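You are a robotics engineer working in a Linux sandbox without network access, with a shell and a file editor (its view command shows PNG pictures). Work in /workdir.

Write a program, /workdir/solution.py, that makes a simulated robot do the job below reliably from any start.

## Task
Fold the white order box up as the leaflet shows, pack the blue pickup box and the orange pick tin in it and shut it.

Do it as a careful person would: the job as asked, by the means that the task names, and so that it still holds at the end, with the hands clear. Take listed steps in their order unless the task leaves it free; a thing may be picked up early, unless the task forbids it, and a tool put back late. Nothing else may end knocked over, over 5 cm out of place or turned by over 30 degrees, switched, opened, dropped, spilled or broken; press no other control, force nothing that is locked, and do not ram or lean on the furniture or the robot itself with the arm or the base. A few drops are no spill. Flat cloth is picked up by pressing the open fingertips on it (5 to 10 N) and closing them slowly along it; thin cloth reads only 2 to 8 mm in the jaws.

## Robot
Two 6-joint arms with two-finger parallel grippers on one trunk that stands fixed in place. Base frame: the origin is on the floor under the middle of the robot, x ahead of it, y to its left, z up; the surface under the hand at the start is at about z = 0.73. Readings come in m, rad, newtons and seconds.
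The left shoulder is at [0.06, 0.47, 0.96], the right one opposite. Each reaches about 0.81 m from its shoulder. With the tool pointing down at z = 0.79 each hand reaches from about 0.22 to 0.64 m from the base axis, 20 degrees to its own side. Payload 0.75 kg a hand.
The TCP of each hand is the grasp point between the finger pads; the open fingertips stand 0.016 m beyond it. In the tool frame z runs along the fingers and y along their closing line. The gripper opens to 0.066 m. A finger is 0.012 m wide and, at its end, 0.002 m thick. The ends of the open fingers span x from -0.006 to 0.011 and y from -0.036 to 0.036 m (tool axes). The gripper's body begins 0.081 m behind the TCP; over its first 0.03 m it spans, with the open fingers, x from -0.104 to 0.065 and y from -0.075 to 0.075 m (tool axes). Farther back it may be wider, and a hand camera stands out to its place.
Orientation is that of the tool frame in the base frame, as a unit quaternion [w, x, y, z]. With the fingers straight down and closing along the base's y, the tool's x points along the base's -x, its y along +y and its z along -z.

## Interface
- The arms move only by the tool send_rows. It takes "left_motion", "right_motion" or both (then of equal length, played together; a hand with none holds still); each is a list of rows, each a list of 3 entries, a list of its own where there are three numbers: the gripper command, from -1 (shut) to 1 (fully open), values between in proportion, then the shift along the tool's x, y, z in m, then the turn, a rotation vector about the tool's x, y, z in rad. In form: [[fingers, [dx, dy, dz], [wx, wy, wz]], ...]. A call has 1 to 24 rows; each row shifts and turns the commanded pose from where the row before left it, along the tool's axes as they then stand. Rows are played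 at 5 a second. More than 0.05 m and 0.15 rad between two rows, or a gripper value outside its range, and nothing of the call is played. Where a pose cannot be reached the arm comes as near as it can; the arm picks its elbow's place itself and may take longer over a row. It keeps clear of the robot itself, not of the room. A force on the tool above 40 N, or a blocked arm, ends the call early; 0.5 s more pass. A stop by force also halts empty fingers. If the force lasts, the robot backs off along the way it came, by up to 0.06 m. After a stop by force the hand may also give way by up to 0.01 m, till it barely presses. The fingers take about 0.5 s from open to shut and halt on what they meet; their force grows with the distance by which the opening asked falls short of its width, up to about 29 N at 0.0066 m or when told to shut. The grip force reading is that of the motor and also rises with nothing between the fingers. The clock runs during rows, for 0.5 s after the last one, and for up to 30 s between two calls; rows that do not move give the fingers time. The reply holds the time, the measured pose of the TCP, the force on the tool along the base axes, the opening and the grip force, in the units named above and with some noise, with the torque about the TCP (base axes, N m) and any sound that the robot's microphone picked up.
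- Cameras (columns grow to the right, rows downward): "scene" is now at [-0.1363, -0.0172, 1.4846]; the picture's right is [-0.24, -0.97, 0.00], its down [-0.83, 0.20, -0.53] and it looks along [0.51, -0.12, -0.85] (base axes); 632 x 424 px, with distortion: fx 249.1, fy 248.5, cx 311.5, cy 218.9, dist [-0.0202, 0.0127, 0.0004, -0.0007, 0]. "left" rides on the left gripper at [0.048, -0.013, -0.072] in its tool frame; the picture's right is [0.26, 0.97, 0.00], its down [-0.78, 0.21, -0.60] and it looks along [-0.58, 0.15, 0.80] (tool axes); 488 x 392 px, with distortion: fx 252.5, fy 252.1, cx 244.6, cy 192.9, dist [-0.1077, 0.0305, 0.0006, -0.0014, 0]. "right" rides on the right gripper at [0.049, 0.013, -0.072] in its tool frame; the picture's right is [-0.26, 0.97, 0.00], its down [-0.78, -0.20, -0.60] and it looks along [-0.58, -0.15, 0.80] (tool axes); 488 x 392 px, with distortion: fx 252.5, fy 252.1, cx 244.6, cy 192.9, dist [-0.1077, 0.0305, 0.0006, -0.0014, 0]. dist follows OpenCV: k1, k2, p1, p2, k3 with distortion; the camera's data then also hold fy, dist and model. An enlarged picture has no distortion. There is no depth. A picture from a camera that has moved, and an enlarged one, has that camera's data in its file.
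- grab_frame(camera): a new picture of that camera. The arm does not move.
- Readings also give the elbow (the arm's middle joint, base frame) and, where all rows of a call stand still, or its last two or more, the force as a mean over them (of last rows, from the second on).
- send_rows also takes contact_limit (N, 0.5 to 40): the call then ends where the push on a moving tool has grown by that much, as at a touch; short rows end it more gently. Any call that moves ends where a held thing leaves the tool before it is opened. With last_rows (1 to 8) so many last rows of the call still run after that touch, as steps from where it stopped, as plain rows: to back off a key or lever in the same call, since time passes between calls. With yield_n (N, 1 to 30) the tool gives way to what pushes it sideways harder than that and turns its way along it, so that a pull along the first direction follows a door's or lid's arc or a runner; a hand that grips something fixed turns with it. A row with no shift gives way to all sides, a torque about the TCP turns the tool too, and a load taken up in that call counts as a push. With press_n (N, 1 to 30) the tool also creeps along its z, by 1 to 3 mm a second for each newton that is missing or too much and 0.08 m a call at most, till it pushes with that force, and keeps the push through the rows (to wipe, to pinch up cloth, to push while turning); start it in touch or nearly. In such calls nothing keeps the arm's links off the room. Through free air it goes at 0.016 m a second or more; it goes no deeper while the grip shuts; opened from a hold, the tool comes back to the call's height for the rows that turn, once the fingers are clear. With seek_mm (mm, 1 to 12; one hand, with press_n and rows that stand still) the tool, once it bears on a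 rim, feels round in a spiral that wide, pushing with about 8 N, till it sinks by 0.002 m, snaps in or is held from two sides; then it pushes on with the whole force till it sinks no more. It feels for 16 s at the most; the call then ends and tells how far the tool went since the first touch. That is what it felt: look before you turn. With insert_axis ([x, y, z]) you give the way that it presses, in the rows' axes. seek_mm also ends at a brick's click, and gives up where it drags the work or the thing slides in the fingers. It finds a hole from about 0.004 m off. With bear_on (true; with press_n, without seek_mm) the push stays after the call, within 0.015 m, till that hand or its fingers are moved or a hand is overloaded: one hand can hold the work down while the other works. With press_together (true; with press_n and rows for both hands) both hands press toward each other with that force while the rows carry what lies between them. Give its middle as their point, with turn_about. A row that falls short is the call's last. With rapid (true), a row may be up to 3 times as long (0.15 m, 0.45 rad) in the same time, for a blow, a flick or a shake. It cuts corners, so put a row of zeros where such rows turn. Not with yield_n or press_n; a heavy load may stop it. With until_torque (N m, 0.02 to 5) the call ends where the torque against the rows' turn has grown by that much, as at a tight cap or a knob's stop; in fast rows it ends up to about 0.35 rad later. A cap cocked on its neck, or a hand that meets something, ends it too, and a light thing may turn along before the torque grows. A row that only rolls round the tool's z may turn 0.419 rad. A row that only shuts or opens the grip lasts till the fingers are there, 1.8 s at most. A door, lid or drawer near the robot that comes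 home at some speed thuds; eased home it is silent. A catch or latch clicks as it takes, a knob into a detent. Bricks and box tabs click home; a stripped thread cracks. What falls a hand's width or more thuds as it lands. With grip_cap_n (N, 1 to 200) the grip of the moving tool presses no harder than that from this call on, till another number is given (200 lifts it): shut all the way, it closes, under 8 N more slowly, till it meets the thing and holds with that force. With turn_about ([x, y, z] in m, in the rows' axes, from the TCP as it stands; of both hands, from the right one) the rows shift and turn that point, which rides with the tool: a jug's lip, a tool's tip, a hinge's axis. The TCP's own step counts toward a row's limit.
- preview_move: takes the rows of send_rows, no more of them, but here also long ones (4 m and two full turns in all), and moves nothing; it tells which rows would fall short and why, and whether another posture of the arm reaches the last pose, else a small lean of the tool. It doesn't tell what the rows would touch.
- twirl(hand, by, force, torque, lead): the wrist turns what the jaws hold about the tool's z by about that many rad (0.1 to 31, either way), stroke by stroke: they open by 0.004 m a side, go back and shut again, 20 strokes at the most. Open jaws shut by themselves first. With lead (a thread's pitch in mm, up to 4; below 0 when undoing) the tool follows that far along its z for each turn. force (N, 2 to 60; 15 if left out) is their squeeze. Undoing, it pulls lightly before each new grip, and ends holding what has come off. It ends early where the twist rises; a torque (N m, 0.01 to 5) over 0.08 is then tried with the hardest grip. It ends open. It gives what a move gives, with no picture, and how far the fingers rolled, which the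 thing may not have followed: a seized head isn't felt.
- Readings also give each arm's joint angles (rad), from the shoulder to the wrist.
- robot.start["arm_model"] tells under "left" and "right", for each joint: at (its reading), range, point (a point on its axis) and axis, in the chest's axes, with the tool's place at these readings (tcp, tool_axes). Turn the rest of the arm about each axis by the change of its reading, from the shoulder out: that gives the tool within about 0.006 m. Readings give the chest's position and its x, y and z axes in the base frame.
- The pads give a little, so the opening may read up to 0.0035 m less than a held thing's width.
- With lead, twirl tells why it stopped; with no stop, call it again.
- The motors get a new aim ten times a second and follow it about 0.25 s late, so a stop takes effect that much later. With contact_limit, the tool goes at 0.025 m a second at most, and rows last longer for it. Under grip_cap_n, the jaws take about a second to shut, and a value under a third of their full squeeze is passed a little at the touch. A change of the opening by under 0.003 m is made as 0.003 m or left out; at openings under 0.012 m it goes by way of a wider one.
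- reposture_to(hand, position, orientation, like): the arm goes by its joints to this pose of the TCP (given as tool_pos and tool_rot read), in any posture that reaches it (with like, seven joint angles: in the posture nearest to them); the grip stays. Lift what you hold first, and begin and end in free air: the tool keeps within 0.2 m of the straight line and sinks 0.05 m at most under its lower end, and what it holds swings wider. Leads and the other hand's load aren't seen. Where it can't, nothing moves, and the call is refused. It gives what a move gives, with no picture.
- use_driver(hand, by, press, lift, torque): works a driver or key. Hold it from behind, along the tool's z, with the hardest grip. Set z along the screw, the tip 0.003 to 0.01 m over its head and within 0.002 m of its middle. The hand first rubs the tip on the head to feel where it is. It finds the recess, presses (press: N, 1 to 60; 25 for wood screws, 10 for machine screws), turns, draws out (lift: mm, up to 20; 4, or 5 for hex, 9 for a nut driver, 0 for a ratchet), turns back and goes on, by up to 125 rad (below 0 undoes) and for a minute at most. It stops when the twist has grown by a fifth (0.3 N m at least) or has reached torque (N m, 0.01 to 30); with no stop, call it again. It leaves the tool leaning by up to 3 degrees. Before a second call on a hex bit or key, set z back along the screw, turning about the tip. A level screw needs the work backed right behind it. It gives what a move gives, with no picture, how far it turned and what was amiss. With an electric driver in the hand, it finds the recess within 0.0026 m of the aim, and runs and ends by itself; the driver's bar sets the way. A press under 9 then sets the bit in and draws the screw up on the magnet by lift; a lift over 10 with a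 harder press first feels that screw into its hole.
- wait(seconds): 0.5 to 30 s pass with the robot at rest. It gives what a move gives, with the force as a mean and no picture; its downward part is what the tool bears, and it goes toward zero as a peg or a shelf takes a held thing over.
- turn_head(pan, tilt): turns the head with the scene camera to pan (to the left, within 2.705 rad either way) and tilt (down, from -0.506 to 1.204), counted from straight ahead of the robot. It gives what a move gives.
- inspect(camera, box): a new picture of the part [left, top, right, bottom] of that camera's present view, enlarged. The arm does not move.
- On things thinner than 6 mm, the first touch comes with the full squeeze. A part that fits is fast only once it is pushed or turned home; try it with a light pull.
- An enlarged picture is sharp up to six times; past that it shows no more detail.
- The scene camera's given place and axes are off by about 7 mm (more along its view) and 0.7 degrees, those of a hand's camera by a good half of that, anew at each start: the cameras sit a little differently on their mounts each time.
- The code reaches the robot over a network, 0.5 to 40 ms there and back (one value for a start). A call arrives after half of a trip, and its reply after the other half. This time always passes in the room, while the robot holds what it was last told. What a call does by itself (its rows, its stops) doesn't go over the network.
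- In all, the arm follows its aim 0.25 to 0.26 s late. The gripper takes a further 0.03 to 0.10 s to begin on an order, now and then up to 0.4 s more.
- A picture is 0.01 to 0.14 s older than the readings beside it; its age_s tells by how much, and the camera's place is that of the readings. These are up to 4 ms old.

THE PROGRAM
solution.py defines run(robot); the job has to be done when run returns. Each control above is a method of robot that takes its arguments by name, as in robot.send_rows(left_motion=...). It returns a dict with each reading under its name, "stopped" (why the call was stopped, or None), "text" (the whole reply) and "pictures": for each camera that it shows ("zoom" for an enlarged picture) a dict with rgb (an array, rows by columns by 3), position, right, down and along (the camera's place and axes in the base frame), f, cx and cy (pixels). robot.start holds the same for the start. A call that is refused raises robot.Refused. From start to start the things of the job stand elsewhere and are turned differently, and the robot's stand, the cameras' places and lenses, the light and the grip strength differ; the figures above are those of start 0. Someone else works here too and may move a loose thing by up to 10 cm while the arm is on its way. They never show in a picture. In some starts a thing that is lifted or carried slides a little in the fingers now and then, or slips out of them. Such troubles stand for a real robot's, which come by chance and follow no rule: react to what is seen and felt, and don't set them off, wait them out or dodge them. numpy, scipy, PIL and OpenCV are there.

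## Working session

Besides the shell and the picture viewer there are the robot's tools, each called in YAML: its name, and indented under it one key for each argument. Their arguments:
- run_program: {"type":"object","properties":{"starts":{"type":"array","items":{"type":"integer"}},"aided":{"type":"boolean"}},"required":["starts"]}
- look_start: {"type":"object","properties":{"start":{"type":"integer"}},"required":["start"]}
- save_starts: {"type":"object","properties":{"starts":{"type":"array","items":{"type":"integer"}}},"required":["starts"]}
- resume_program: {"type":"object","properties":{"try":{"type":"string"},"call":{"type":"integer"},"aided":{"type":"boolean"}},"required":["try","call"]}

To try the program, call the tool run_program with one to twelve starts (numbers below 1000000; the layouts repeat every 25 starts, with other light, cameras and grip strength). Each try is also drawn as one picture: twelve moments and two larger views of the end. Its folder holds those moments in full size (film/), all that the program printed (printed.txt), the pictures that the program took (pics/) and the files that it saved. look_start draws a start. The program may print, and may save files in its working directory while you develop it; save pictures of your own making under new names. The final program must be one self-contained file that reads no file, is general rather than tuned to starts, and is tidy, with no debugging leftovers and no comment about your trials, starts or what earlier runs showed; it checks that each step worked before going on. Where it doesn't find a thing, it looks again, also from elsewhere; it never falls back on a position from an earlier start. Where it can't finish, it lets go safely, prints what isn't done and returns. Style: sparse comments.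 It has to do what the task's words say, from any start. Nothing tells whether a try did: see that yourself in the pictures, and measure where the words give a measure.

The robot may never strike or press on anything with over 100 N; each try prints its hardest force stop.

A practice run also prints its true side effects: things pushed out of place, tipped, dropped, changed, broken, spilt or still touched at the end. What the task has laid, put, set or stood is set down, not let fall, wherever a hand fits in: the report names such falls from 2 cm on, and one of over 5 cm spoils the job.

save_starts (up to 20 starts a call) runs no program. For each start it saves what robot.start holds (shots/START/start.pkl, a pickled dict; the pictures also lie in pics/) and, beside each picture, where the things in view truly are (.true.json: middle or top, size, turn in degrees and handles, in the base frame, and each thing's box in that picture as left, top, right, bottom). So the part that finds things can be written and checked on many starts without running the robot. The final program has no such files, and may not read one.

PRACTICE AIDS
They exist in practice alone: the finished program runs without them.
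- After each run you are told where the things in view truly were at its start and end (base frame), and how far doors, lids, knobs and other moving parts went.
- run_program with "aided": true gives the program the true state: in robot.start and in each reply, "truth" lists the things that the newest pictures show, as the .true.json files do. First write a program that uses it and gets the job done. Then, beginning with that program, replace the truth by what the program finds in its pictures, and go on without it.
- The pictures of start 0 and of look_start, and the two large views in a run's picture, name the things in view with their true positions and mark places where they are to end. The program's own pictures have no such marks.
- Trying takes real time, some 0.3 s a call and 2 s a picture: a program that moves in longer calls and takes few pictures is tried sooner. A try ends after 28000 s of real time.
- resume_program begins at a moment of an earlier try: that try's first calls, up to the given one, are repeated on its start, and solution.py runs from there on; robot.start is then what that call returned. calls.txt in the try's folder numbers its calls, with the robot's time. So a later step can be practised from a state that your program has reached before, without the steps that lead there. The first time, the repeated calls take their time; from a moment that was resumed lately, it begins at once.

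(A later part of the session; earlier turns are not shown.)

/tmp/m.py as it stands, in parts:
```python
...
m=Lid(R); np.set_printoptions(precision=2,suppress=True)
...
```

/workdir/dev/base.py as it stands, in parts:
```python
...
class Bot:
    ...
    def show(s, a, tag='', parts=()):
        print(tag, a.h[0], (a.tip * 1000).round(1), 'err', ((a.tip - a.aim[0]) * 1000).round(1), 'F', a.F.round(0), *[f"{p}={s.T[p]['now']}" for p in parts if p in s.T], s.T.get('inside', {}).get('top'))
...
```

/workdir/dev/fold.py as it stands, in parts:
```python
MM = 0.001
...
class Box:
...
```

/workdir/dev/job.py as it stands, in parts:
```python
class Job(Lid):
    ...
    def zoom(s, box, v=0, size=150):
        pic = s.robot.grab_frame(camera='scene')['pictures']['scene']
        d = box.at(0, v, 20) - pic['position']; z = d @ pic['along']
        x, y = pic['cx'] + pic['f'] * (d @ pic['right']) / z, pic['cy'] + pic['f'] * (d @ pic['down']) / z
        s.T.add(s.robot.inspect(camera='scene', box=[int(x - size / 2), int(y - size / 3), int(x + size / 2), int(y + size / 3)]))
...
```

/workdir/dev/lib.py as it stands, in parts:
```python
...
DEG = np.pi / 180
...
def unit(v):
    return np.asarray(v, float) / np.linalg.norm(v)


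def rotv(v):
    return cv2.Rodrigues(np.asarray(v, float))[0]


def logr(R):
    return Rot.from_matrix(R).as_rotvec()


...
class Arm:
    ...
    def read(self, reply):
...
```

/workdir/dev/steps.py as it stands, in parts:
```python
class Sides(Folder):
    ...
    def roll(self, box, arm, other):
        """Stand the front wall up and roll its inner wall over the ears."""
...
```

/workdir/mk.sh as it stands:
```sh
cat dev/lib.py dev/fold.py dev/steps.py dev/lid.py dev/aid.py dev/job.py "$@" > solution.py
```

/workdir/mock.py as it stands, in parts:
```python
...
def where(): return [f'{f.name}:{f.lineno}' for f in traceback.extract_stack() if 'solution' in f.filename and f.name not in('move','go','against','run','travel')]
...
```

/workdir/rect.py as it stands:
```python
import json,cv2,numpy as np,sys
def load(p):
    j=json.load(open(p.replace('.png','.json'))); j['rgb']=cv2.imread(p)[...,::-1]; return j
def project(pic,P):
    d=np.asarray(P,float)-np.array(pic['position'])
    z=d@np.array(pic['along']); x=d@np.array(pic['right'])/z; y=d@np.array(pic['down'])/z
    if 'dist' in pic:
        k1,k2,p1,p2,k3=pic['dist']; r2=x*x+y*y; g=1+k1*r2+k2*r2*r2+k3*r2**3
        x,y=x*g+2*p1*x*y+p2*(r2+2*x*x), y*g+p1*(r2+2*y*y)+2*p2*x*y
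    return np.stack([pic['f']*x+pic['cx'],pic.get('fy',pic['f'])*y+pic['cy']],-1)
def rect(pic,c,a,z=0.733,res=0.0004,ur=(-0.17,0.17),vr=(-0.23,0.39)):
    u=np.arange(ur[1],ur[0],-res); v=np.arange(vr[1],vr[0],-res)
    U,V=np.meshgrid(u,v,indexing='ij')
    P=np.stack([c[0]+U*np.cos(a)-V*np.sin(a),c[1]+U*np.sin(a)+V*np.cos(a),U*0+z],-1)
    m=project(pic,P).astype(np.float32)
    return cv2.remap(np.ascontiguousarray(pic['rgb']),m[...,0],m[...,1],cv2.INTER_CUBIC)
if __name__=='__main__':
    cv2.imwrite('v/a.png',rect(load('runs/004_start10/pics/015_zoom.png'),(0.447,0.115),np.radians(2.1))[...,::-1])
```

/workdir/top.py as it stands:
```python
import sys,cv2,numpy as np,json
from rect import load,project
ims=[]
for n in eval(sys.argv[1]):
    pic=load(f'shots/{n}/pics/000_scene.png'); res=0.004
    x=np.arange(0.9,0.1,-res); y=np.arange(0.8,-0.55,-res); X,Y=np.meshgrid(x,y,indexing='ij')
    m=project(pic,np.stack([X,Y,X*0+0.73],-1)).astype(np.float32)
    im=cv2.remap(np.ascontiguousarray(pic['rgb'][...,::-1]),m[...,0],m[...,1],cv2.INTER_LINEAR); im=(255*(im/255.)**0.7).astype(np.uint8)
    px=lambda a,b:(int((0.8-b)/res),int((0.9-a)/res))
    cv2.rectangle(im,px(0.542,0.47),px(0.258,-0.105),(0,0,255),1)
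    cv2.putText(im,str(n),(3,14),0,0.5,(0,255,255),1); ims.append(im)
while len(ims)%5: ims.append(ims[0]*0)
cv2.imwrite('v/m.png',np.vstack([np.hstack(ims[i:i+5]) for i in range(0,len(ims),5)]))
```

View /workdir/v/m.png

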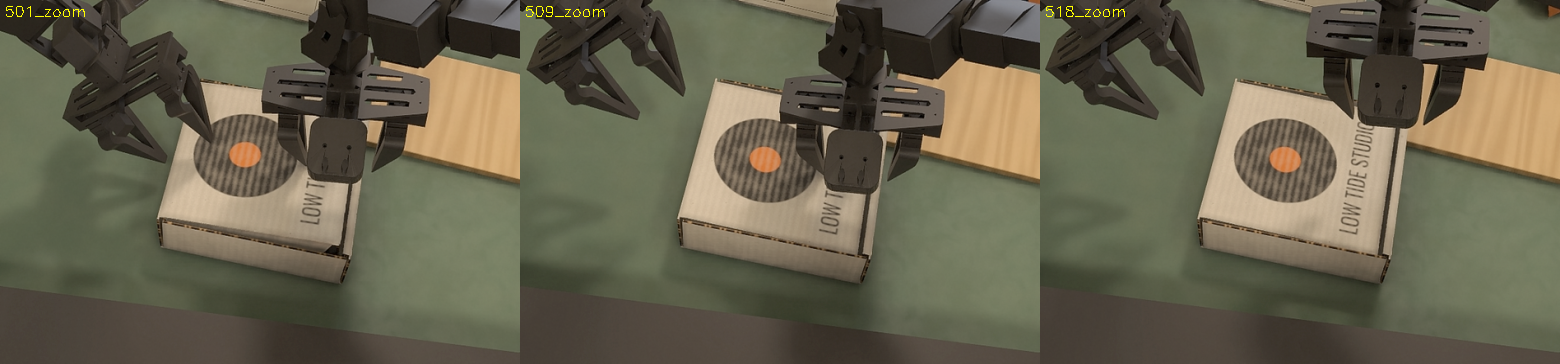

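```bash
cd /workdir && ls runs/014_start20 runs/014_start20/pics | head -70; cat dev/e6.py dev/e7.py | head -70; python - <<'EOF'
import pickle
d=pickle.load(open('runs/014_start20/log.pkl','rb'))
print(type(d),len(d)); x=d[0]; print(type(x), x.keys() if isinstance(x,dict) else [type(y) for y in x])
s=pickle.load(open('shots/0/start.pkl','rb')); print(s.keys()); print({k:(v if k!='rgb' else v.shape) for k,v in s['pictures']['left'].items()}); print(s['arm_model']['left'])
EOF
```

```text
runs/014_start20:
calls.txt
film
film.png
log.pkl
pics
printed.txt
solution.py

runs/014_start20/pics:
000_left.json
000_left.png
000_right.json
000_right.png
000_scene.json
000_scene.png
005_left.json
005_left.png
011_left.json
011_left.png
020_left.json
020_left.png
027_left.json
027_left.png
036_left.json
036_left.png
043_left.json
043_left.png
052_left.json
052_left.png
059_left.json
059_left.png
068_left.json
068_left.png
075_left.json
075_left.png
def run(robot):
    b = Bot(robot); L, R = b.arms
    c, B = b.box(); W = lambda u, v, z: c + B @ np.array([u, v, z]) / 1000
    RR = R.lean(W(0, 0, 0)); RL = B @ frame([0.16, -0.1, -1], [0, 1, 0])
    off = RL[:, 1] * 0.033 * np.sign(RL[:, 1] @ B[:, 0]); F = lambda *a: W(*a) + off
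    U = B[:, 0]; S = ['left side']
    b.go(left=[(F(-150, 10, 150), RL, 1), (F(-150, 10, 30),)], right=[(W(0, 0, 150), RR, -1), (W(0, 0, 30),)], free=True)
    b.go(left=[(F(-150, 10, 15),)], right=[(W(0, 0, 15),)], free=True, step=0.01)
    b.mv(R, (W(0, 0, 4),), (W(0, 0, 4), None, None, -18 * Z), step=0.005); b.show(R, 'press')
    c, B = b.box(); b.grab('left')
    for k, (fu, rate) in enumerate(((3, 0.001), (6, 0.001))):
        c, B = b.box()
        b.mv(L, (F(-149, 10, 15),), (F(-149, 10, 0),), (F(-149, 10, 0), None, None, -4 * Z), step=0.004); b.show(L, 'down', S)
        z0 = L.tip[2] - F(0, 0, 0)[2]; z0 *= 1000; print(z0)
        b.mv(L, (F(-142, 10, z0), None, None, -4 * Z + fu * U), step=0.002); b.show(L, 'load', S)
        b.mv(L, *[(F(-142, 10, z0), None, None, f * Z + fu * U) for f in (-3, -2, -1, 0, 0.5, 1)]); b.show(L, 'unload', S)
        b.grab('left')
        for ph in (3, 6, 10, 15, 20, 30, 45, 60, 75, 90):
            a = np.radians(ph); r = 50.3
            b.mv(L, (F(-91.5 - r * np.cos(a), 10, z0 + r * np.sin(min(a, 0.7))), None, None, (fu * U + Z) * (1 if ph < 40 else 0.3)), step=0.002); b.show(L, ph, S)
            if ph in (20, 60): b.grab('left')
            if ph >= 20 and b.T['left side']['now'] < 3: break
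        if b.T['left side']['now'] > 10: break
        b.mv(L, (F(-149, 10, 20), None, None, 0 * Z))
    else:
        return
    for du in (0, 20, 30, 40):
        b.mv(L, (F(-93 + du, 10, z0 + 25), None, None, 0 * Z), step=0.004); b.show(L, ('push', du), S)
        b.mv(L, (F(-150, 10, z0 + 25),), step=0.01); b.show(L, 'back', S)
        b.take(robot.wait(seconds=4)); b.show(L, 'wait', S)
        b.grab('left')
def run(robot):
    b = Bot(robot); L, R = b.arms
    b.sync(L); b.grab('scene'); b.grab('left')
    c, B = b.box(); W = lambda u, v, z: c + B @ np.array([u, v, z]) / 1000
    S = ['left side']; U = B[:, 0]
    def ori(t): return B @ frame([np.sin(np.radians(t)), 0, -np.cos(np.radians(t))], [0, 1, 0])
    def inner(u, z, t, w):
        Q = ori(t); y = Q[:, 1] * np.sign(Q[:, 1] @ U)
        return W(u, 10, z) - y * w / 2, Q
    now = lambda: b.T['left side']['now']
    def say(tag):
        print(tag, now(), f"{L.open*1000:.1f}/{L.S}", 'M', (B.T @ L.M).round(2)[1], 'F', (B.T @ L.F).round(0), 'e', (1000*(L.tip - L.aim[0])).round(0), 't', np.degrees(np.arcsin(L.R[:, 2] @ U)).round(1))
    for k in range(7):
        c, B = b.box(); t = 0; a = np.radians(now()); u0 = min(-91.5 - 50.3 * np.cos(a) - 3 * np.sin(a) + 62, -70)
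        L.at_tip = np.array([0, 0.03, 0]) * np.sign(ori(0)[:, 1] @ U)
        b.mv(L, (*inner(u0, 60, t, 0.066), 1), inner(u0, 30, t, 0.066), free=True)
        b.mv(L, inner(u0, 12, t, 0.066), free=True, step=0.01)
        b.mv(L, inner(u0, 3, t, 0.066), (*inner(u0, 3, t, 0.066), 1, -20 * Z), step=0.004)
        b.mv(L, *[(*L.aim, -1)] * 7, grip_cap_n=12); say('close')
        if now() > 70: break
        y = L.R[:, 1] * np.sign(L.R[:, 1] @ U); p0 = B.T @ (L.tip + y * L.open / 2 - c) * 1000; w = L.open
        for T in ((-3, -6, -10), (-13, -16, -20), (-23, -26, -30)):
            b.mv(L, *[inner(p0[0], 3, t, L.open) for t in T]); say(T[-1])
            if L.open < 0.025: break
        b.grab('left')
        b.mv(L, (*L.aim, -1, -3 * Z), *[(*L.aim, 1)] * 3, (L.aim[0] + 0.03 * Z, None, 1, 0 * Z)); say('off')
    b.mv(L, (*L.aim, -1, -3 * Z), *[(*L.aim, 1)] * 3, (L.aim[0] + 0.03 * Z, None, 1, 0 * Z)); say('off')
<class 'tuple'> 4
<class 'list'> [<class 'dict'>, <class 'dict'>, <class 'dict'>, <class 'dict'>, <class 'dict'>, <class 'dict'>, <class 'dict'>, <class 'dict'>, <class 'dict'>, <class 'dict'>, <class 'dict'>, <class 'dict'>, <class 'dict'>, <class 'dict'>, <class 'dict'>, <class 'dict'>, <class 'dict'>, <class 'dict'>, <class 'dict'>, <class 'dict'>, <class 'dict'>, <class 'dict'>, <class 'dict'>, <class 'dict'>, <class 'dict'>, <class 'dict'>, <class 'dict'>, <class 'dict'>, <class 'dict'>, <class 'dict'>, <class 'dict'>, <class 'dict'>, <class 'dict'>, <class 'dict'>, <class 'dict'>, <class 'dict'>, <class 'dict'>, <class 'dict'>, <class 'dict'>, <class 'dict'>, <class 'dict'>, <class 'dict'>, <class 'dict'>, <class 'dict'>, <class 'dict'>, <class 'dict'>, <class 'dict'>, <class 'dict'>, <class 'dict'>, <class 'dict'>, <class 'dict'>, <class 'dict'>, <class 'dict'>,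 <class 'dict'>, <class 'dict'>]
dict_keys(['stopped', 'text', 'time_s', 'left_tool_pos', 'left_tool_rot', 'left_wrist_force', 'left_torque', 'left_opening', 'left_grasp_force', 'left_joint angles', 'left_elbow', 'right_tool_pos', 'right_tool_rot', 'right_wrist_force', 'right_torque', 'right_opening', 'right_grasp_force', 'right_joint angles', 'right_elbow', 'chest position', 'chest axes', 'head pan, tilt', 'pictures', 'arm_model'])
{'position': array([0.3426, 0.1326, 1.0387]), 'right': array([-0.2527,  0.9674,  0.0195]), 'down': array([0.7856, 0.1933, 0.5877]), 'along': array([ 0.5648,  0.1638, -0.8088]), 'f': 252.5, 'cx': 244.6, 'cy': 192.9, 'fy': 252.1, 'dist': array([-0.1077,  0.0305,  0.0006, -0.0014,  0.    ]), 'model': 'radial', 'age_s': 0.053, 'rgb': (392, 488, 3)}
{'at': [0.77545, 0.39759, 0.0, 1.33081, 0.0, 1.43658, 0.77021], 'range': [[-3.05433, 3.05433], [-1.81514, 1.22173], [0.0, 0.0], [0.03491, 3.10669], [-3.05433, 3.05433], [-1.8326, 2.19911], [-3.05433, 3.05433]], 'point': [[0.06, 0.47, -0.0481], [0.06, 0.47, 0.0], [0.06, 0.47, 0.0], [0.1822, 0.3503, 0.2535], [0.3232, 0.212, 0.2222], [0.3938, 0.1429, 0.2065], [0.392, 0.1446, 0.1017]], 'axis': [[0.0, 0.0, -1.0], [0.7, 0.7142, 0.0], [0.0, 0.0, 0.0], [0.7, 0.7142, 0.0], [-0.7053, 0.6913, 0.1569], [0.7, 0.7142, 0.0], [0.0166, -0.0163, 0.9997]], 'slides': [False, False, False, False, False, False, False], 'tcp': [0.3905, 0.1461, 0.0068], 'tool_axes': [[-0.9999, 0.0042, 0.0159], [0.0044, 0.9999, 0.0163], [-0.0158, 0.0163, -0.9997]]}
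```

```bash
cd /workdir && cat mock.py; python top.py "range(25)" 2>&1 | tail -2; python - <<'EOF'
import cv2,numpy as np
ims=[cv2.resize(cv2.imread(f'shots/{i}/pics/000_scene.png'),(400,268),interpolation=cv2.INTER_AREA) for i in (0,1,2,3,5,8,11,13,16,18,22,24)]
cv2.imwrite('v/m.png',np.vstack([np.hstack(ims[i:i+4]) for i in range(0,12,4)]))
EOF
```

```text
import sys,pickle,json,runpy,copy,numpy as np
sys.path.insert(0,'dev'); import lib
SEEN=set()
import traceback
def where(): return [f'{f.name}:{f.lineno}' for f in traceback.extract_stack() if 'solution' in f.filename and f.name not in('move','go','against','run','travel')]
DENSE=np.array([[x,y,z] for xs,y0,zs in (((-22,0,22),75,(-97,-124)),((48,65),22,(-86,-108)),((-50,-77,-104),30,(-121,-156)),((-35,0,35),35,(-150,-183,-216,-250)),((-15,15),20,(-40,)),((0,),2,(0,))) for x in xs for y in np.linspace(-y0,y0,2+y0//20) for z in zs])/1000
class Mock:
    class Refused(Exception): pass
    def __init__(s,n):
        s.start=pickle.load(open(f'shots/{n}/start.pkl','rb')); T={}
        for c in ['scene','left','right']:
            for x in json.load(open(f'shots/{n}/pics/000_{c}.true.json'))['things']: T[x['name']]=x
        s.start['truth']=list(T.values()); s.r=copy.deepcopy(s.start); s.A={h:lib.Arm(h,s.start) for h in('left','right')}; s.n=0
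        for a in s.A.values(): a.c=(a.tip-0.016*a.R[:,2],a.R)
    def send_rows(s,**kw):
        s.n+=1
        for i in range(max(len(v) for k,v in kw.items() if 'motion' in k)):
            for h,a in s.A.items():
                if h+'_motion' not in kw: continue
                p,R=a.c; g,d,w=kw[h+'_motion'][i]
                if np.linalg.norm(d)>0.05 or np.linalg.norm(w)>0.15: print('TOOFAR',h,s.n,np.round(d,3),np.round(w,3))
                p=p+R@d; R=R@lib.rotv(w); s.r[h+'_opening']=(g+1)*0.033
                P=lib.Pose(p+0.016*R[:,2],R); q,re=a.ik(P.p,P.R)
                if (a.room([P])<-0.15 and (re>0.6 or q[1]>1.2 or q[4]<0.15 or re<0.59)) and (h,s.n) not in SEEN:
                    SEEN.add((h,s.n)); hull=P.p+lib.HULL@P.R.T
                    print('UNREACH',h,s.n,where(),p.round(3),'reach %.3f plate %.3f'%(re,np.maximum(hull[:,0]-0.205,hull[:,2]-0.84).min()),q.round(1))
                a.c=(p,R); s.r[h+'_tool_pos']=list(p); s.r[h+'_tool_rot']=list(np.roll(lib.Rot.from_matrix(R).as_quat(),1))
            A,B=[a.c[0]+(DENSE+[0,0,0.016])@a.c[1].T for a in s.A.values()]
            gap=np.linalg.norm(A[:,None]-B[None],axis=2).min()
            if gap<0.03 and ('g',s.n) not in SEEN: SEEN.add(('g',s.n)); print('UNR HANDS',s.n,where(),round(gap,3))
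        return dict(s.r, text="heard: click")
    def preview_move(s,**kw): return {"text":"ok"}
    def __getattr__(s,k):
        def f(**kw):
            r=copy.copy(s.r); r['pictures']=dict(r['pictures'],zoom=r['pictures']['scene']); return r
        return f
Mock.dummy=1
runpy.run_path('solution.py')['run'](Mock(int(sys.argv[1])))
```

View /workdir/v/m.png

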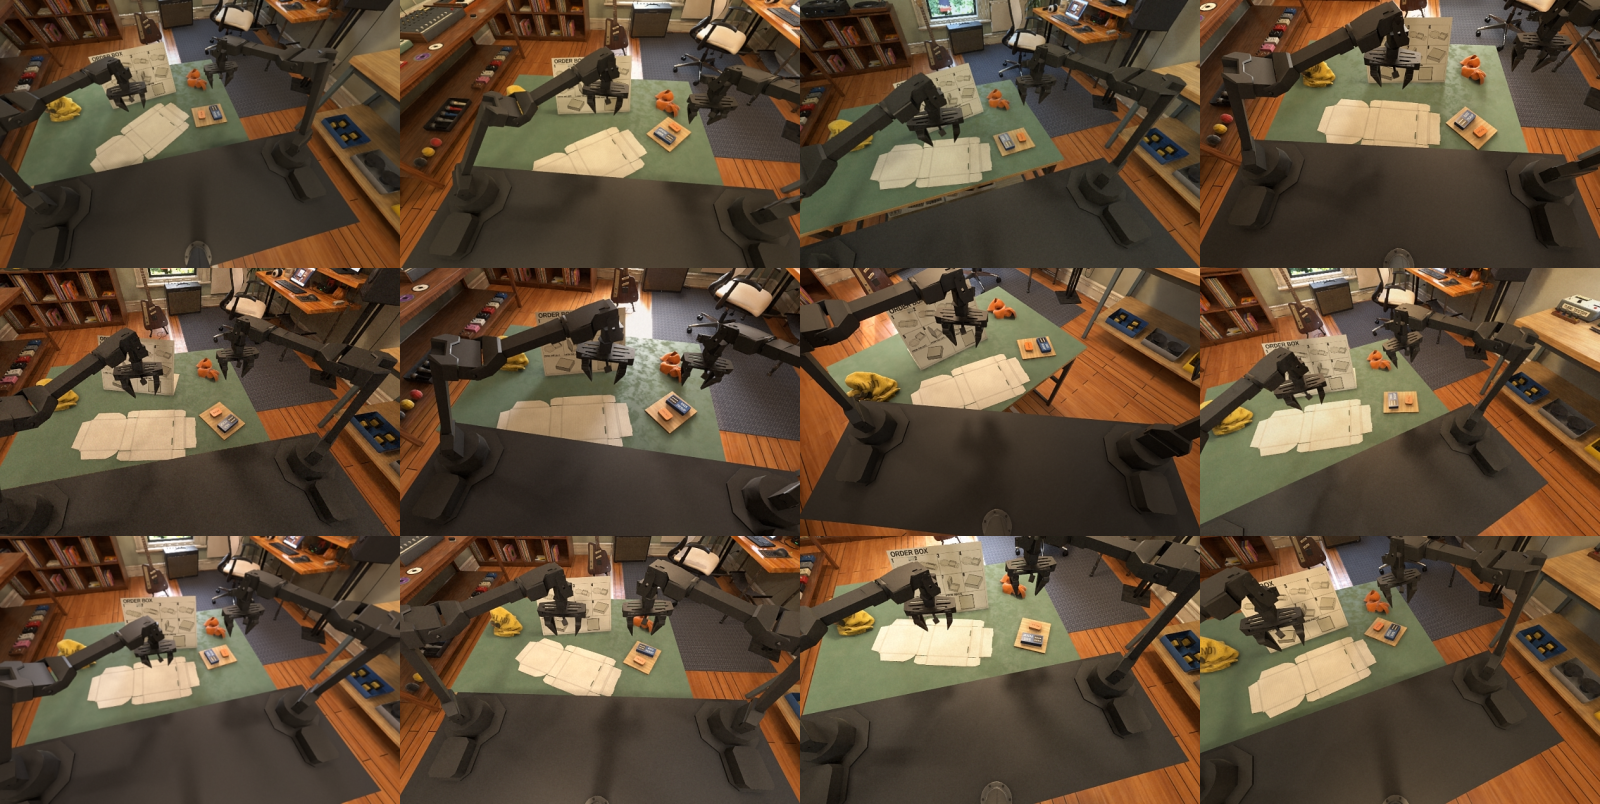

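```bash
cd /workdir && python - <<'EOF'
import json,collections,numpy as np,pickle
S=collections.defaultdict(list)
for n in range(25):
    for c in ('scene','left','right'):
        for t in json.load(open(f'shots/{n}/pics/000_{c}.true.json'))['things']:
            S[t['name']].append(tuple(t.get('size',()))+(round((t.get('centre') or t.get('top'))[2],3),))
for k,v in S.items(): print(k,collections.Counter(v).most_common(3))
for n in range(0,25,3):
    s=pickle.load(open(f'shots/{n}/start.pkl','rb')); p=s['pictures']['scene']; print(n,p['position'].round(3),p['f'],s['head pan, tilt'],s['chest position'],s['pictures']['left']['f'],s['pictures']['left']['dist'][:2])
print(json.load(open('shots/0/pics/000_scene.true.json'))['things'][:5])
d=pickle.load(open('runs/014_start20/log.pkl','rb')); print([type(x) for x in d],[len(x) for x in d]); print(d[0][0].keys())
EOF
cat runs/014_start20/solution.py | tail -22
```

```text
white order box [((0.183, 0.193, 0.003, 0.731), 75)]
blue pickup box [((0.1, 0.052, 0.021, 0.749), 75)]
white order box inside [((0.156, 0.156, 0.733), 75)]
orange pick tin [((0.059, 0.041, 0.017, 0.747), 75)]
order board [((0.15, 0.19, 0.009, 0.734), 66)]
white order box back wall [((0.731,), 75)]
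white order box left side [((0.731,), 75)]
white order box left back ear [((0.731,), 69)]
white order box right side [((0.731,), 75)]
white order box right back ear [((0.731,), 63)]
white order box front wall [((0.731,), 75)]
white order box lid [((0.731,), 57)]
white order box left front ear [((0.731,), 72)]
white order box wall top [((0.731,), 75)]
white order box left lid wing [((0.731,), 39)]
white order box right front ear [((0.731,), 72)]
white order box inner wall [((0.731,), 69)]
white order box right lid wing [((0.731,), 9)]
orange cloth [((0.749,), 6)]
0 [-0.136 -0.017  1.485] 249.1 [-0.239, 1.018] [-0.0001, 0.0, 0.9599] 252.5 [-0.1077  0.0305]
3 [-0.138  0.004  1.481] 293.2 [0.058, 1.07] [-0.0, -0.0001, 0.96] 252.5 [-0.1077  0.0305]
6 [-0.134 -0.01   1.485] 265.9 [-0.133, 1.012] [-0.0, -0.0001, 0.9602] 252.5 [-0.1077  0.0305]
9 [-0.127 -0.007  1.494] 298.0 [-0.082, 0.899] [-0.0001, 0.0, 0.96] 252.5 [-0.1077  0.0305]
12 [-0.14   0.009  1.48 ] 276.7 [0.136, 1.087] [-0.0, 0.0, 0.9599] 252.5 [-0.1077  0.0305]
15 [-0.13   0.005  1.49 ] 279.6 [0.063, 0.946] [-0.0001, -0.0, 0.96] 252.5 [-0.1077  0.0305]
18 [-0.132  0.002  1.486] 268.2 [0.03, 0.993] [-0.0, -0.0, 0.96] 252.5 [-0.1077  0.0305]
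21 [-0.144 -0.023  1.479] 262.7 [-0.358, 1.1] [-0.0001, -0.0, 0.9599] 252.5 [-0.1077  0.0305]
24 [-0.14  -0.027  1.484] 281.7 [-0.384, 1.033] [-0.0001, -0.0001, 0.9601] 252.5 [-0.1077  0.0305]
[{'name': 'white order box', 'centre': [0.43, 0.108, 0.731], 'size': [0.183, 0.193, 0.003], 'yaw': 34.0, 'tilt': 0, 'foot_top_z': [0.73, 0.733], 'box': [209, 175, 281, 235]}, {'name': 'blue pickup box', 'centre': [0.451, -0.264, 0.749], 'size': [0.1, 0.052, 0.021], 'yaw': -178.0, 'tilt': 0, 'foot_top_z': [0.739, 0.76], 'box': [330, 165, 352, 190]}, {'name': 'white order box inside', 'top': [0.429, 0.11, 0.733], 'size': [0.156, 0.156], 'yaw': 34.0}, {'name': 'orange pick tin', 'centre': [0.452, -0.177, 0.747], 'size': [0.059, 0.041, 0.017], 'yaw': 174.0, 'tilt': 0, 'foot_top_z': [0.739, 0.756], 'box': [312, 175, 325, 190]}, {'name': 'order board', 'centre': [0.452, -0.222, 0.734], 'size': [0.15, 0.19, 0.009], 'yaw': 179.0, 'tilt': 0, 'foot_top_z': [0.73, 0.739], 'box': [302, 164, 359, 202]}]
[<class 'list'>, <class 'list'>, <class 'dict'>, <class 'dict'>] [55, 10, 25, 20]
dict_keys(['left', 'right'])
        args = {}
        for a, qs in Q.items():
            rows = []
            for q in qs:
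                c, C = a.fk(q)[:2]; c = c - TIP * C[:, 2]; p, A = a.cmd; a.cmd = (c, C); a.qc = q
                rows.append([1.0, (A.T @ (c - p)).tolist(), logr(A.T @ C).tolist()])
            args[a.h + '_motion'] = rows
        b.r = robot.send_rows(**args)
        for a in Q: a.read(b.r)
        log.append({a.h: (np.array(Q[a]), a.q, a.F, np.array(b.r[a.h + '_torque']), b.r['time_s']) for a in Q})
    rng = np.random.default_rng(1)
    for (x, y, zd) in ((0.28, 0.15, [0, -0.2, -1]), (0.40, 0.10, [0, -0.6, -1]), (0.52, 0.13, [0, -0.3, -1]), (0.40, 0.30, [0, 0.3, -1]), (0.40, 0.12, [0.3, -0.0, -1])):
        m = np.array([1, -1, 1])
        b.go(left=[([x, y, 0.79], frame(zd, [0, 1, 0]), 1)], right=[([x, -y, 0.80], frame(zd * m, [0, -1, 0]), 1)])
        q0 = {a: a.qa.copy() for a in b.arms}
        s = rng.choice([-1, 1], 6); s[1:3] = (1, -1) if rng.random() < 0.5 else (1, 1)
        for k in (-1, -1, -0.5, 0, 0.5, 1, 1, 0.5, 0, -0.5, -1):
            raw({a: [q0[a] + k * s * np.array([0.02, 0.03, 0.03, 0.03, 0.03, 0.03])] for a in b.arms})
            if k in (1, -1) and len(log) % 11 in (2, 7):
                pics.append((b.grab('left'), dict(b.r, pictures=None)))
        for a in b.arms: a.relax()
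    pickle.dump((log, pics, robot.start, b.T), open('log.pkl', 'wb'))
```

```bash
cd /workdir && python - <<'EOF'
from rect import *
import glob
print(sorted(glob.glob('runs/004_start10/pics/*zoom.png')))
pic=load('runs/004_start10/pics/015_zoom.png'); print({k:v for k,v in pic.items() if k!='rgb'})
im=rect(pic,(0.447,0.115),np.radians(2.1),res=0.0004)
cv2.imwrite('v/m.png',im[...,::-1])
EOF
```

```text
['runs/004_start10/pics/003_zoom.png', 'runs/004_start10/pics/004_zoom.png', 'runs/004_start10/pics/009_zoom.png', 'runs/004_start10/pics/010_zoom.png', 'runs/004_start10/pics/011_zoom.png', 'runs/004_start10/pics/012_zoom.png', 'runs/004_start10/pics/015_zoom.png']
{'position': [-0.1311, 0.0154, 1.4896], 'right': [0.1996, -0.9799, 0.0], 'down': [-0.7973, -0.1624, -0.5813], 'along': [0.5696, 0.116, -0.8137], 'f': 724.2, 'cx': 319.9, 'cy': 178.6, 'age_s': 0.039}
```

View /workdir/v/m.png

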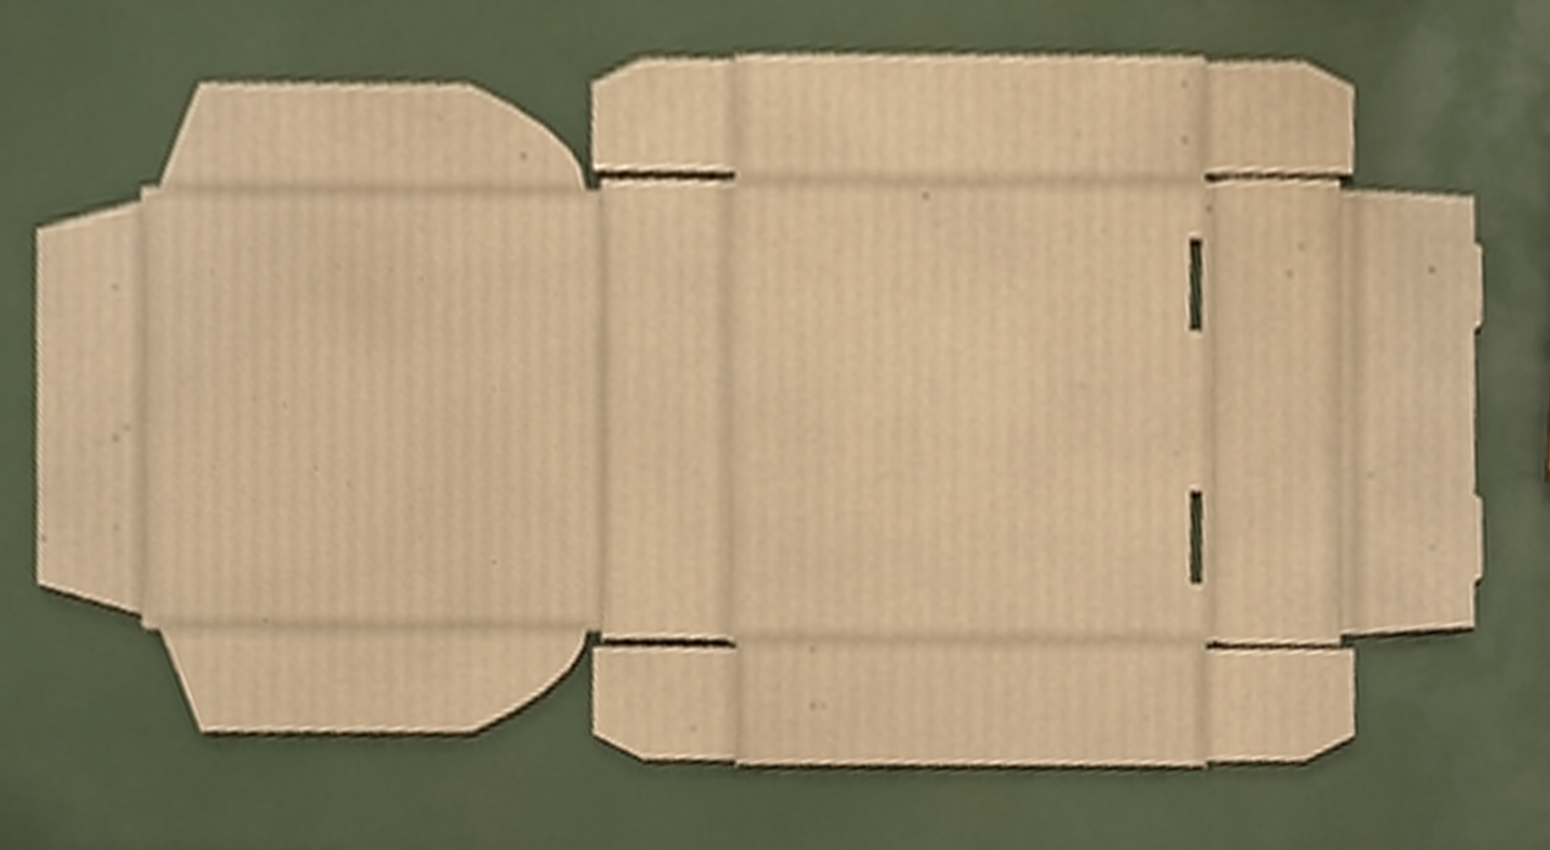

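```bash
cd /workdir
cat > dev/see.py <<'EOF'
def mirrored(half):
    return half + [(-u, v) for u, v in half[::-1]]


# name: the panel it hangs on, a point of its crease, the way out from that, its outline (mm, on the flat blank)
PANELS = {
    'floor': (None, (0, 0), (0, 1), mirrored([(91.5, -98.3), (91.5, 94.9)])),
    'front wall': ('floor', (0, -98.3), (0, -1), mirrored([(91.5, -148.3), (91.5, -98.3)])),
    'wall top': ('front wall', (0, -148.3), (0, -1), mirrored([(90, -155.2), (90, -148.3)])),
    'inner wall': ('wall top', (0, -155.2), (0, -1), mirrored([(33, -202), (34, -205), (67, -205), (68, -202), (86, -202), (88.5, -155.2)])),
    'back wall': ('floor', (0, 94.9), (0, 1), mirrored([(91.5, 94.9), (91.5, 144.8)])),
    'lid': ('back wall', (0, 144.8), (0, 1), mirrored([(87.5, 144.8), (87.5, 328)])),
    'lid flap': ('lid', (0, 328), (0, 1), mirrored([(83, 328), (71, 370)]))}
for side, s in (('left', -1), ('right', 1)):
    for name, parent, crease, out, outline in (
            ('side', 'floor', (91.5, 0), (1, 0), [(91.5, -95), (141.8, -95), (141.8, 91.4), (91.5, 91.4)]),
            ('front ear', side + ' side', (0, -95), (0, -1), [(94, -153.5), (129.5, -153.5), (139.5, -133.5), (139.5, -95), (94, -95)]),
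            ('back ear', side + ' side', (0, 91.4), (0, 1), [(94, 91.4), (139.5, 91.4), (139.5, 129), (129.5, 149), (94, 149)]),
            ('lid wing', 'lid', (87.3, 0), (1, 0), [(87.3, 151), (98, 154.5), (108, 163), (118, 178), (128.5, 197), (128.5, 305.5), (87.3, 321.5)])):
        PANELS[f'{side} {name}'] = parent, (s * crease[0], crease[1]), (s * out[0], out[1]), [(s * u, v) for u, v in outline[::s]]
NAMES = list(PANELS)
HALF = 1.5


def fold(angles):
    """Where each panel lies in the box's frame: a turn and a shift (mm) for its points on the flat blank."""
    places = {None: (np.eye(3), HALF * Z)}
    for name, (parent, crease, out, _) in PANELS.items():
        (R, t), Q, o = places[parent], rotv(np.array([out[1], -out[0], 0]) * angles.get(name, 0) * DEG), np.array([*crease, 0])
        places[name] = R @ Q, t + R @ (o - Q @ o)
    return [np.array([places[name][k] for name in NAMES]) for k in (0, 1)]


def outline_points(step=3.5):
    """Points along the panels' outlines: the panel, the place, the way along."""
    rows = []
    for i, name in enumerate(NAMES):
        corners = np.array(PANELS[name][3], float)
        for a, b in zip(corners, np.roll(corners, -1, 0)):
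            count = int(np.linalg.norm(b - a) / step)
            rows += [(i, *(a + (b - a) * (k + 0.5) / count), 0, *unit(b - a), 0) for k in range(count)]
    rows = np.array(rows)
    return rows[:, 0].astype(int), rows[:, 1:4], rows[:, 4:]


OWNER, POINTS, ALONG = outline_points()


class View:
    """A picture without distortion, and its camera."""

    def __init__(self, picture):
        self.K = np.array([[picture['f'], 0, picture['cx']], [0, picture.get('fy', picture['f']), picture['cy']], [0, 0, 1]])
        self.p = np.array(picture['position'], float)
        self.R = Rot.from_matrix(np.column_stack([picture[k] for k in ('right', 'down', 'along')])).as_matrix()
        rgb = np.ascontiguousarray(picture['rgb'])
        self.rgb = rgb if picture.get('dist') is None else cv2.undistort(rgb, self.K, np.array(picture['dist']))
        self.log = np.log(cv2.GaussianBlur(self.rgb.astype(np.float32), (0, 0), 0.7) + 8)
        self.size = self.rgb.shape[:2]

    def project(self, P, p=None, R=None):
        d = (P - (self.p if p is None else p)) @ (self.R if R is None else R)
        return d[..., :2] / np.maximum(d[..., 2:], 0.01) * self.K[[0, 1], [0, 1]] + self.K[:2, 2], d[..., 2]

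    def sample(self, image, xy, how=cv2.INTER_LINEAR, outside=0):
        xy = np.atleast_2d(xy.astype(np.float32).T).T
        return cv2.remap(image, xy[..., 0], xy[..., 1], how, borderValue=outside)


def place(box, owner, points, folded=None):
    R, t = folded or fold(box.angles)
    return box.c + (np.einsum('nij,nj->ni', R[owner], points) + t[owner]) @ box.B.T * MM


def draw(view, box):
    """Which panel each pixel shows, and the side of each panel that the camera sees."""
    R, t = folded = fold(box.angles)
    normals, origins = R[:, :, 2] @ box.B.T, box.c + t @ box.B.T * MM
    facing = np.sign(np.einsum('ij,ij->i', view.p - origins, normals))
    label, near = np.full(view.size, -1, np.int16), np.zeros(view.size, np.float32)
    for i, name in enumerate(NAMES):
        corners = np.array([(u, v, HALF * facing[i]) for u, v in PANELS[name][3]])
        P = place(box, np.full(len(corners), i), corners, folded)
        depth, ahead = (P - view.p) @ view.R[:, 2] - 0.02, []
        for a, b, da, db in zip(P, np.roll(P, -1, 0), depth, np.roll(depth, -1)):
            ahead += [a] * int(da > 0) + [a + (b - a) * da / (da - db) for _ in range(int(da * db < 0))]
        if len(ahead) > 2:
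            rows, columns = np.nonzero(cv2.fillPoly(np.zeros(view.size, np.uint8), [np.int32(view.project(np.array(ahead))[0] * 8)], 1, shift=3))
            plane = normals[i] @ view.R @ np.linalg.inv(view.K) / (normals[i] @ (P[0] - view.p) + 1e-9)
            nearness = plane[0] * columns + plane[1] * rows + plane[2]
            front = nearness > near[rows, columns]
            label[rows[front], columns[front]], near[rows[front], columns[front]] = i, nearness[front]
    return label, near, facing, normals


class Edges:
    """The box's edges that a view should show."""

    def __init__(self, view, box, hidden=None):
        label, near, facing, normals = draw(view, box)
        points = POINTS + HALF * facing[OWNER, None] * Z
        xy, depth = view.project(place(box, OWNER, points))
        along = view.project(place(box, OWNER, points + ALONG))[0] - xy
        scale = np.linalg.norm(along, axis=1, keepdims=True) + 1e-9
        out = along[:, ::-1] * [1, -1] / scale * -facing[OWNER, None]
        pixel = depth / view.K[0, 0] / MM
        at = lambda image, way, **more: view.sample(image, (xy + out * way[:, None])[:, None], cv2.INTER_NEAREST, **more)[:, 0]
        gap = np.maximum(2.5, 2.0 / pixel)
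        inner, outer, farther = (at(label, way, outside=-2) for way in (-gap, gap, 2.2 * gap))
        behind = 1 / np.maximum(at(near, gap), 1e-3) - depth
        bent = np.einsum('ij,ij->i', (normals * facing[:, None])[OWNER], (normals * facing[:, None])[outer]) < 0.8
        self.free = (outer == -1) & (farther == -1)
        keep = (depth > 0.03) & (inner == OWNER) & (self.free | (outer >= 0) & (behind > -0.004) & (bent | (behind > 0.012)))
        keep &= at(label, -2 * gap, outside=-2) > -2
        if hidden is not None:
            keep &= at(hidden, 0 * gap) == 0
        self.view, self.owner, self.points, self.xy, self.out = view, OWNER[keep], points[keep], xy[keep], out[keep]
        self.free, self.pixel = self.free[keep], pixel[keep]

    def contrast(self, steps):
        """How strong an edge there is so many pixels outside each point."""
        along = self.out[:, ::-1] * [1, -1]
        line = self.xy[:, None] + self.out[:, None] * steps[:, None]
        rise = sum(self.view.sample(self.view.log, line + (self.out * a + along * b)[:, None]) * a for a in (-1, 1) for b in (-1.5, 0, 1.5)) / 3
        return np.where(self.free[:, None], rise[..., 1] - 2 * rise[..., 0], np.abs(rise[..., 0]))

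    def search(self, reach):
        """Move each point to the likeliest edge within reach (pixels)."""
        steps = np.arange(-reach - 1, reach + 1.01, 0.5)
        strength = self.contrast(steps)
        a, b, c = strength[:, :-2], strength[:, 1:-1], strength[:, 2:]
        merit = np.where((b >= a) & (b > c), np.tanh(b / 0.35) * np.exp(-0.5 * (steps[1:-1] / reach) ** 2), 0)
        k, rows = merit.argmax(1), np.arange(len(merit))
        a, b, c = a[rows, k], b[rows, k], c[rows, k]
        self.off = steps[k + 1] + np.clip(0.25 * (a - c) / np.minimum(a - 2 * b + c, -1e-6), -0.5, 0.5)
        self.found = self.xy + self.out * self.off[:, None]
        self.weight = np.clip((b - 0.05) / 0.2, 0, 1) * (merit[rows, k] > 0) * np.where(self.free, 1, 0.5)
        return self

    def miss(self, box, p=None, R=None):
        return ((self.view.project(place(box, self.owner, self.points), p, R)[0] - self.found) * self.out).sum(1)
EOF
cat > dev/t1.py <<'EOF'
import sys,pickle,json,glob,time
exec(open('dev/lib.py').read()); exec(open('dev/fold.py').read()); exec(open('dev/see.py').read())
np.set_printoptions(precision=2, suppress=True, linewidth=200)
def load(p):
    j=json.load(open(p.replace('.png','.json'))); j['rgb']=cv2.imread(p)[...,::-1]; return j
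def fit_camera(view, box, reaches=(24,16,10,6,4,3,2,2), hidden=None):
    p0,R0=view.p,view.R
    for reach in reaches:
        e=Edges(view,box,hidden).search(reach)
        x=np.zeros(6); f=lambda x: e.miss(box,view.p+x[:3],rotv(x[3:])@view.R)
        J=np.column_stack([(f(d)-f(x))/1e-5 for d in np.eye(6)*1e-5])
        for _ in range(5):
            r=f(x); w=e.weight/(1+(r/(0.25*reach))**2)/(0.5*reach)**2
            prior=np.array([0.01]*3+[0.06]*3)**-2; now=np.r_[view.p+x[:3]-p0,logr(rotv(x[3:])@view.R@R0.T)]
            H=J.T@(J*w[:,None])+np.diag(prior); x=x-np.linalg.solve(H,J.T@(w*r)+prior*now)
        view.p,view.R=view.p+x[:3],rotv(x[3:])@view.R
    e=Edges(view,box,hidden).search(2)
    return e,H
def overlay(view,e,k=2):
    im=cv2.resize(view.rgb[...,::-1],None,fx=k,fy=k,interpolation=cv2.INTER_CUBIC)
    for xy,w,o,fr in zip(e.xy,e.weight,e.off,e.free):
        cv2.circle(im,tuple(np.int32((xy*k+(k-1)/2)*4)),5,((0,255,0) if fr else (255,255,0)) if w>0.2 and abs(o)<1.2 else (0,0,255),-1,shift=2)
    return im
EOF
python - <<'EOF'
exec(open('dev/t1.py').read())
v=View(load('runs/004_start10/pics/015_zoom.png')); p0,R0=v.p,v.R
box=Box((0.447,0.115),2.1*DEG)
t=time.time(); e,H=fit_camera(v,box); print(time.time()-t,(v.p-p0)*1000,logr(v.R@R0.T)/DEG)
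cv2.imwrite('v/m.png',overlay(v,e))
for i,n in enumerate(NAMES):
    m=e.owner==i
    if m.any():
        A=ALONG[[np.argmin(np.abs(POINTS[:,:2]-p[:2]).sum(1)+1e3*(OWNER!=i)) for p in e.points[m]]]
        print(n,[(tuple(a[:2].round(1).tolist()),round(float(np.median((e.off*e.pixel)[m][(np.abs(A-a).sum(1)<1e-6)])),1)) for a in np.unique(A,axis=0)])
EOF
```

```text
0.21808385848999023 [-2.57  3.37 -1.72] [-0.38  0.09 -0.09]
inner wall [((0.1, -1.0), 0.1), ((0.1, 1.0), -0.0), ((1.0, 0.0), -0.0)]
lid [((-1.0, 0.0), 0.6), ((0.0, -1.0), 1.0), ((0.0, 1.0), 0.0)]
lid flap [((-1.0, 0.0), -0.1), ((-0.3, -1.0), -0.3), ((-0.3, 1.0), -0.3)]
left side [((0.0, -1.0), -0.3)]
left front ear [((0.0, -1.0), 0.1), ((0.4, -0.9), 0.1), ((1.0, 0.0), 0.2)]
left back ear [((-1.0, 0.0), 0.8), ((-0.4, -0.9), 0.3), ((0.0, -1.0), 0.1)]
left lid wing [((-0.9, -0.4), 0.0), ((0.0, -1.0), 0.4), ((0.5, -0.9), 0.4), ((0.6, -0.8), 0.4), ((0.8, -0.6), -0.1)]
right side [((-1.0, 0.0), 1.2), ((0.0, 1.0), -0.2)]
right front ear [((0.0, 1.0), 0.0), ((0.4, 0.9), 0.2), ((1.0, 0.0), 0.3)]
right back ear [((-1.0, 0.0), 0.7), ((-0.4, 0.9), 0.3), ((0.0, 1.0), 0.0)]
right lid wing [((-0.9, 0.4), 0.1), ((0.0, 1.0), 0.4), ((0.5, 0.9), 0.4), ((0.6, 0.8), 0.4), ((0.8, 0.6), -0.1)]
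```

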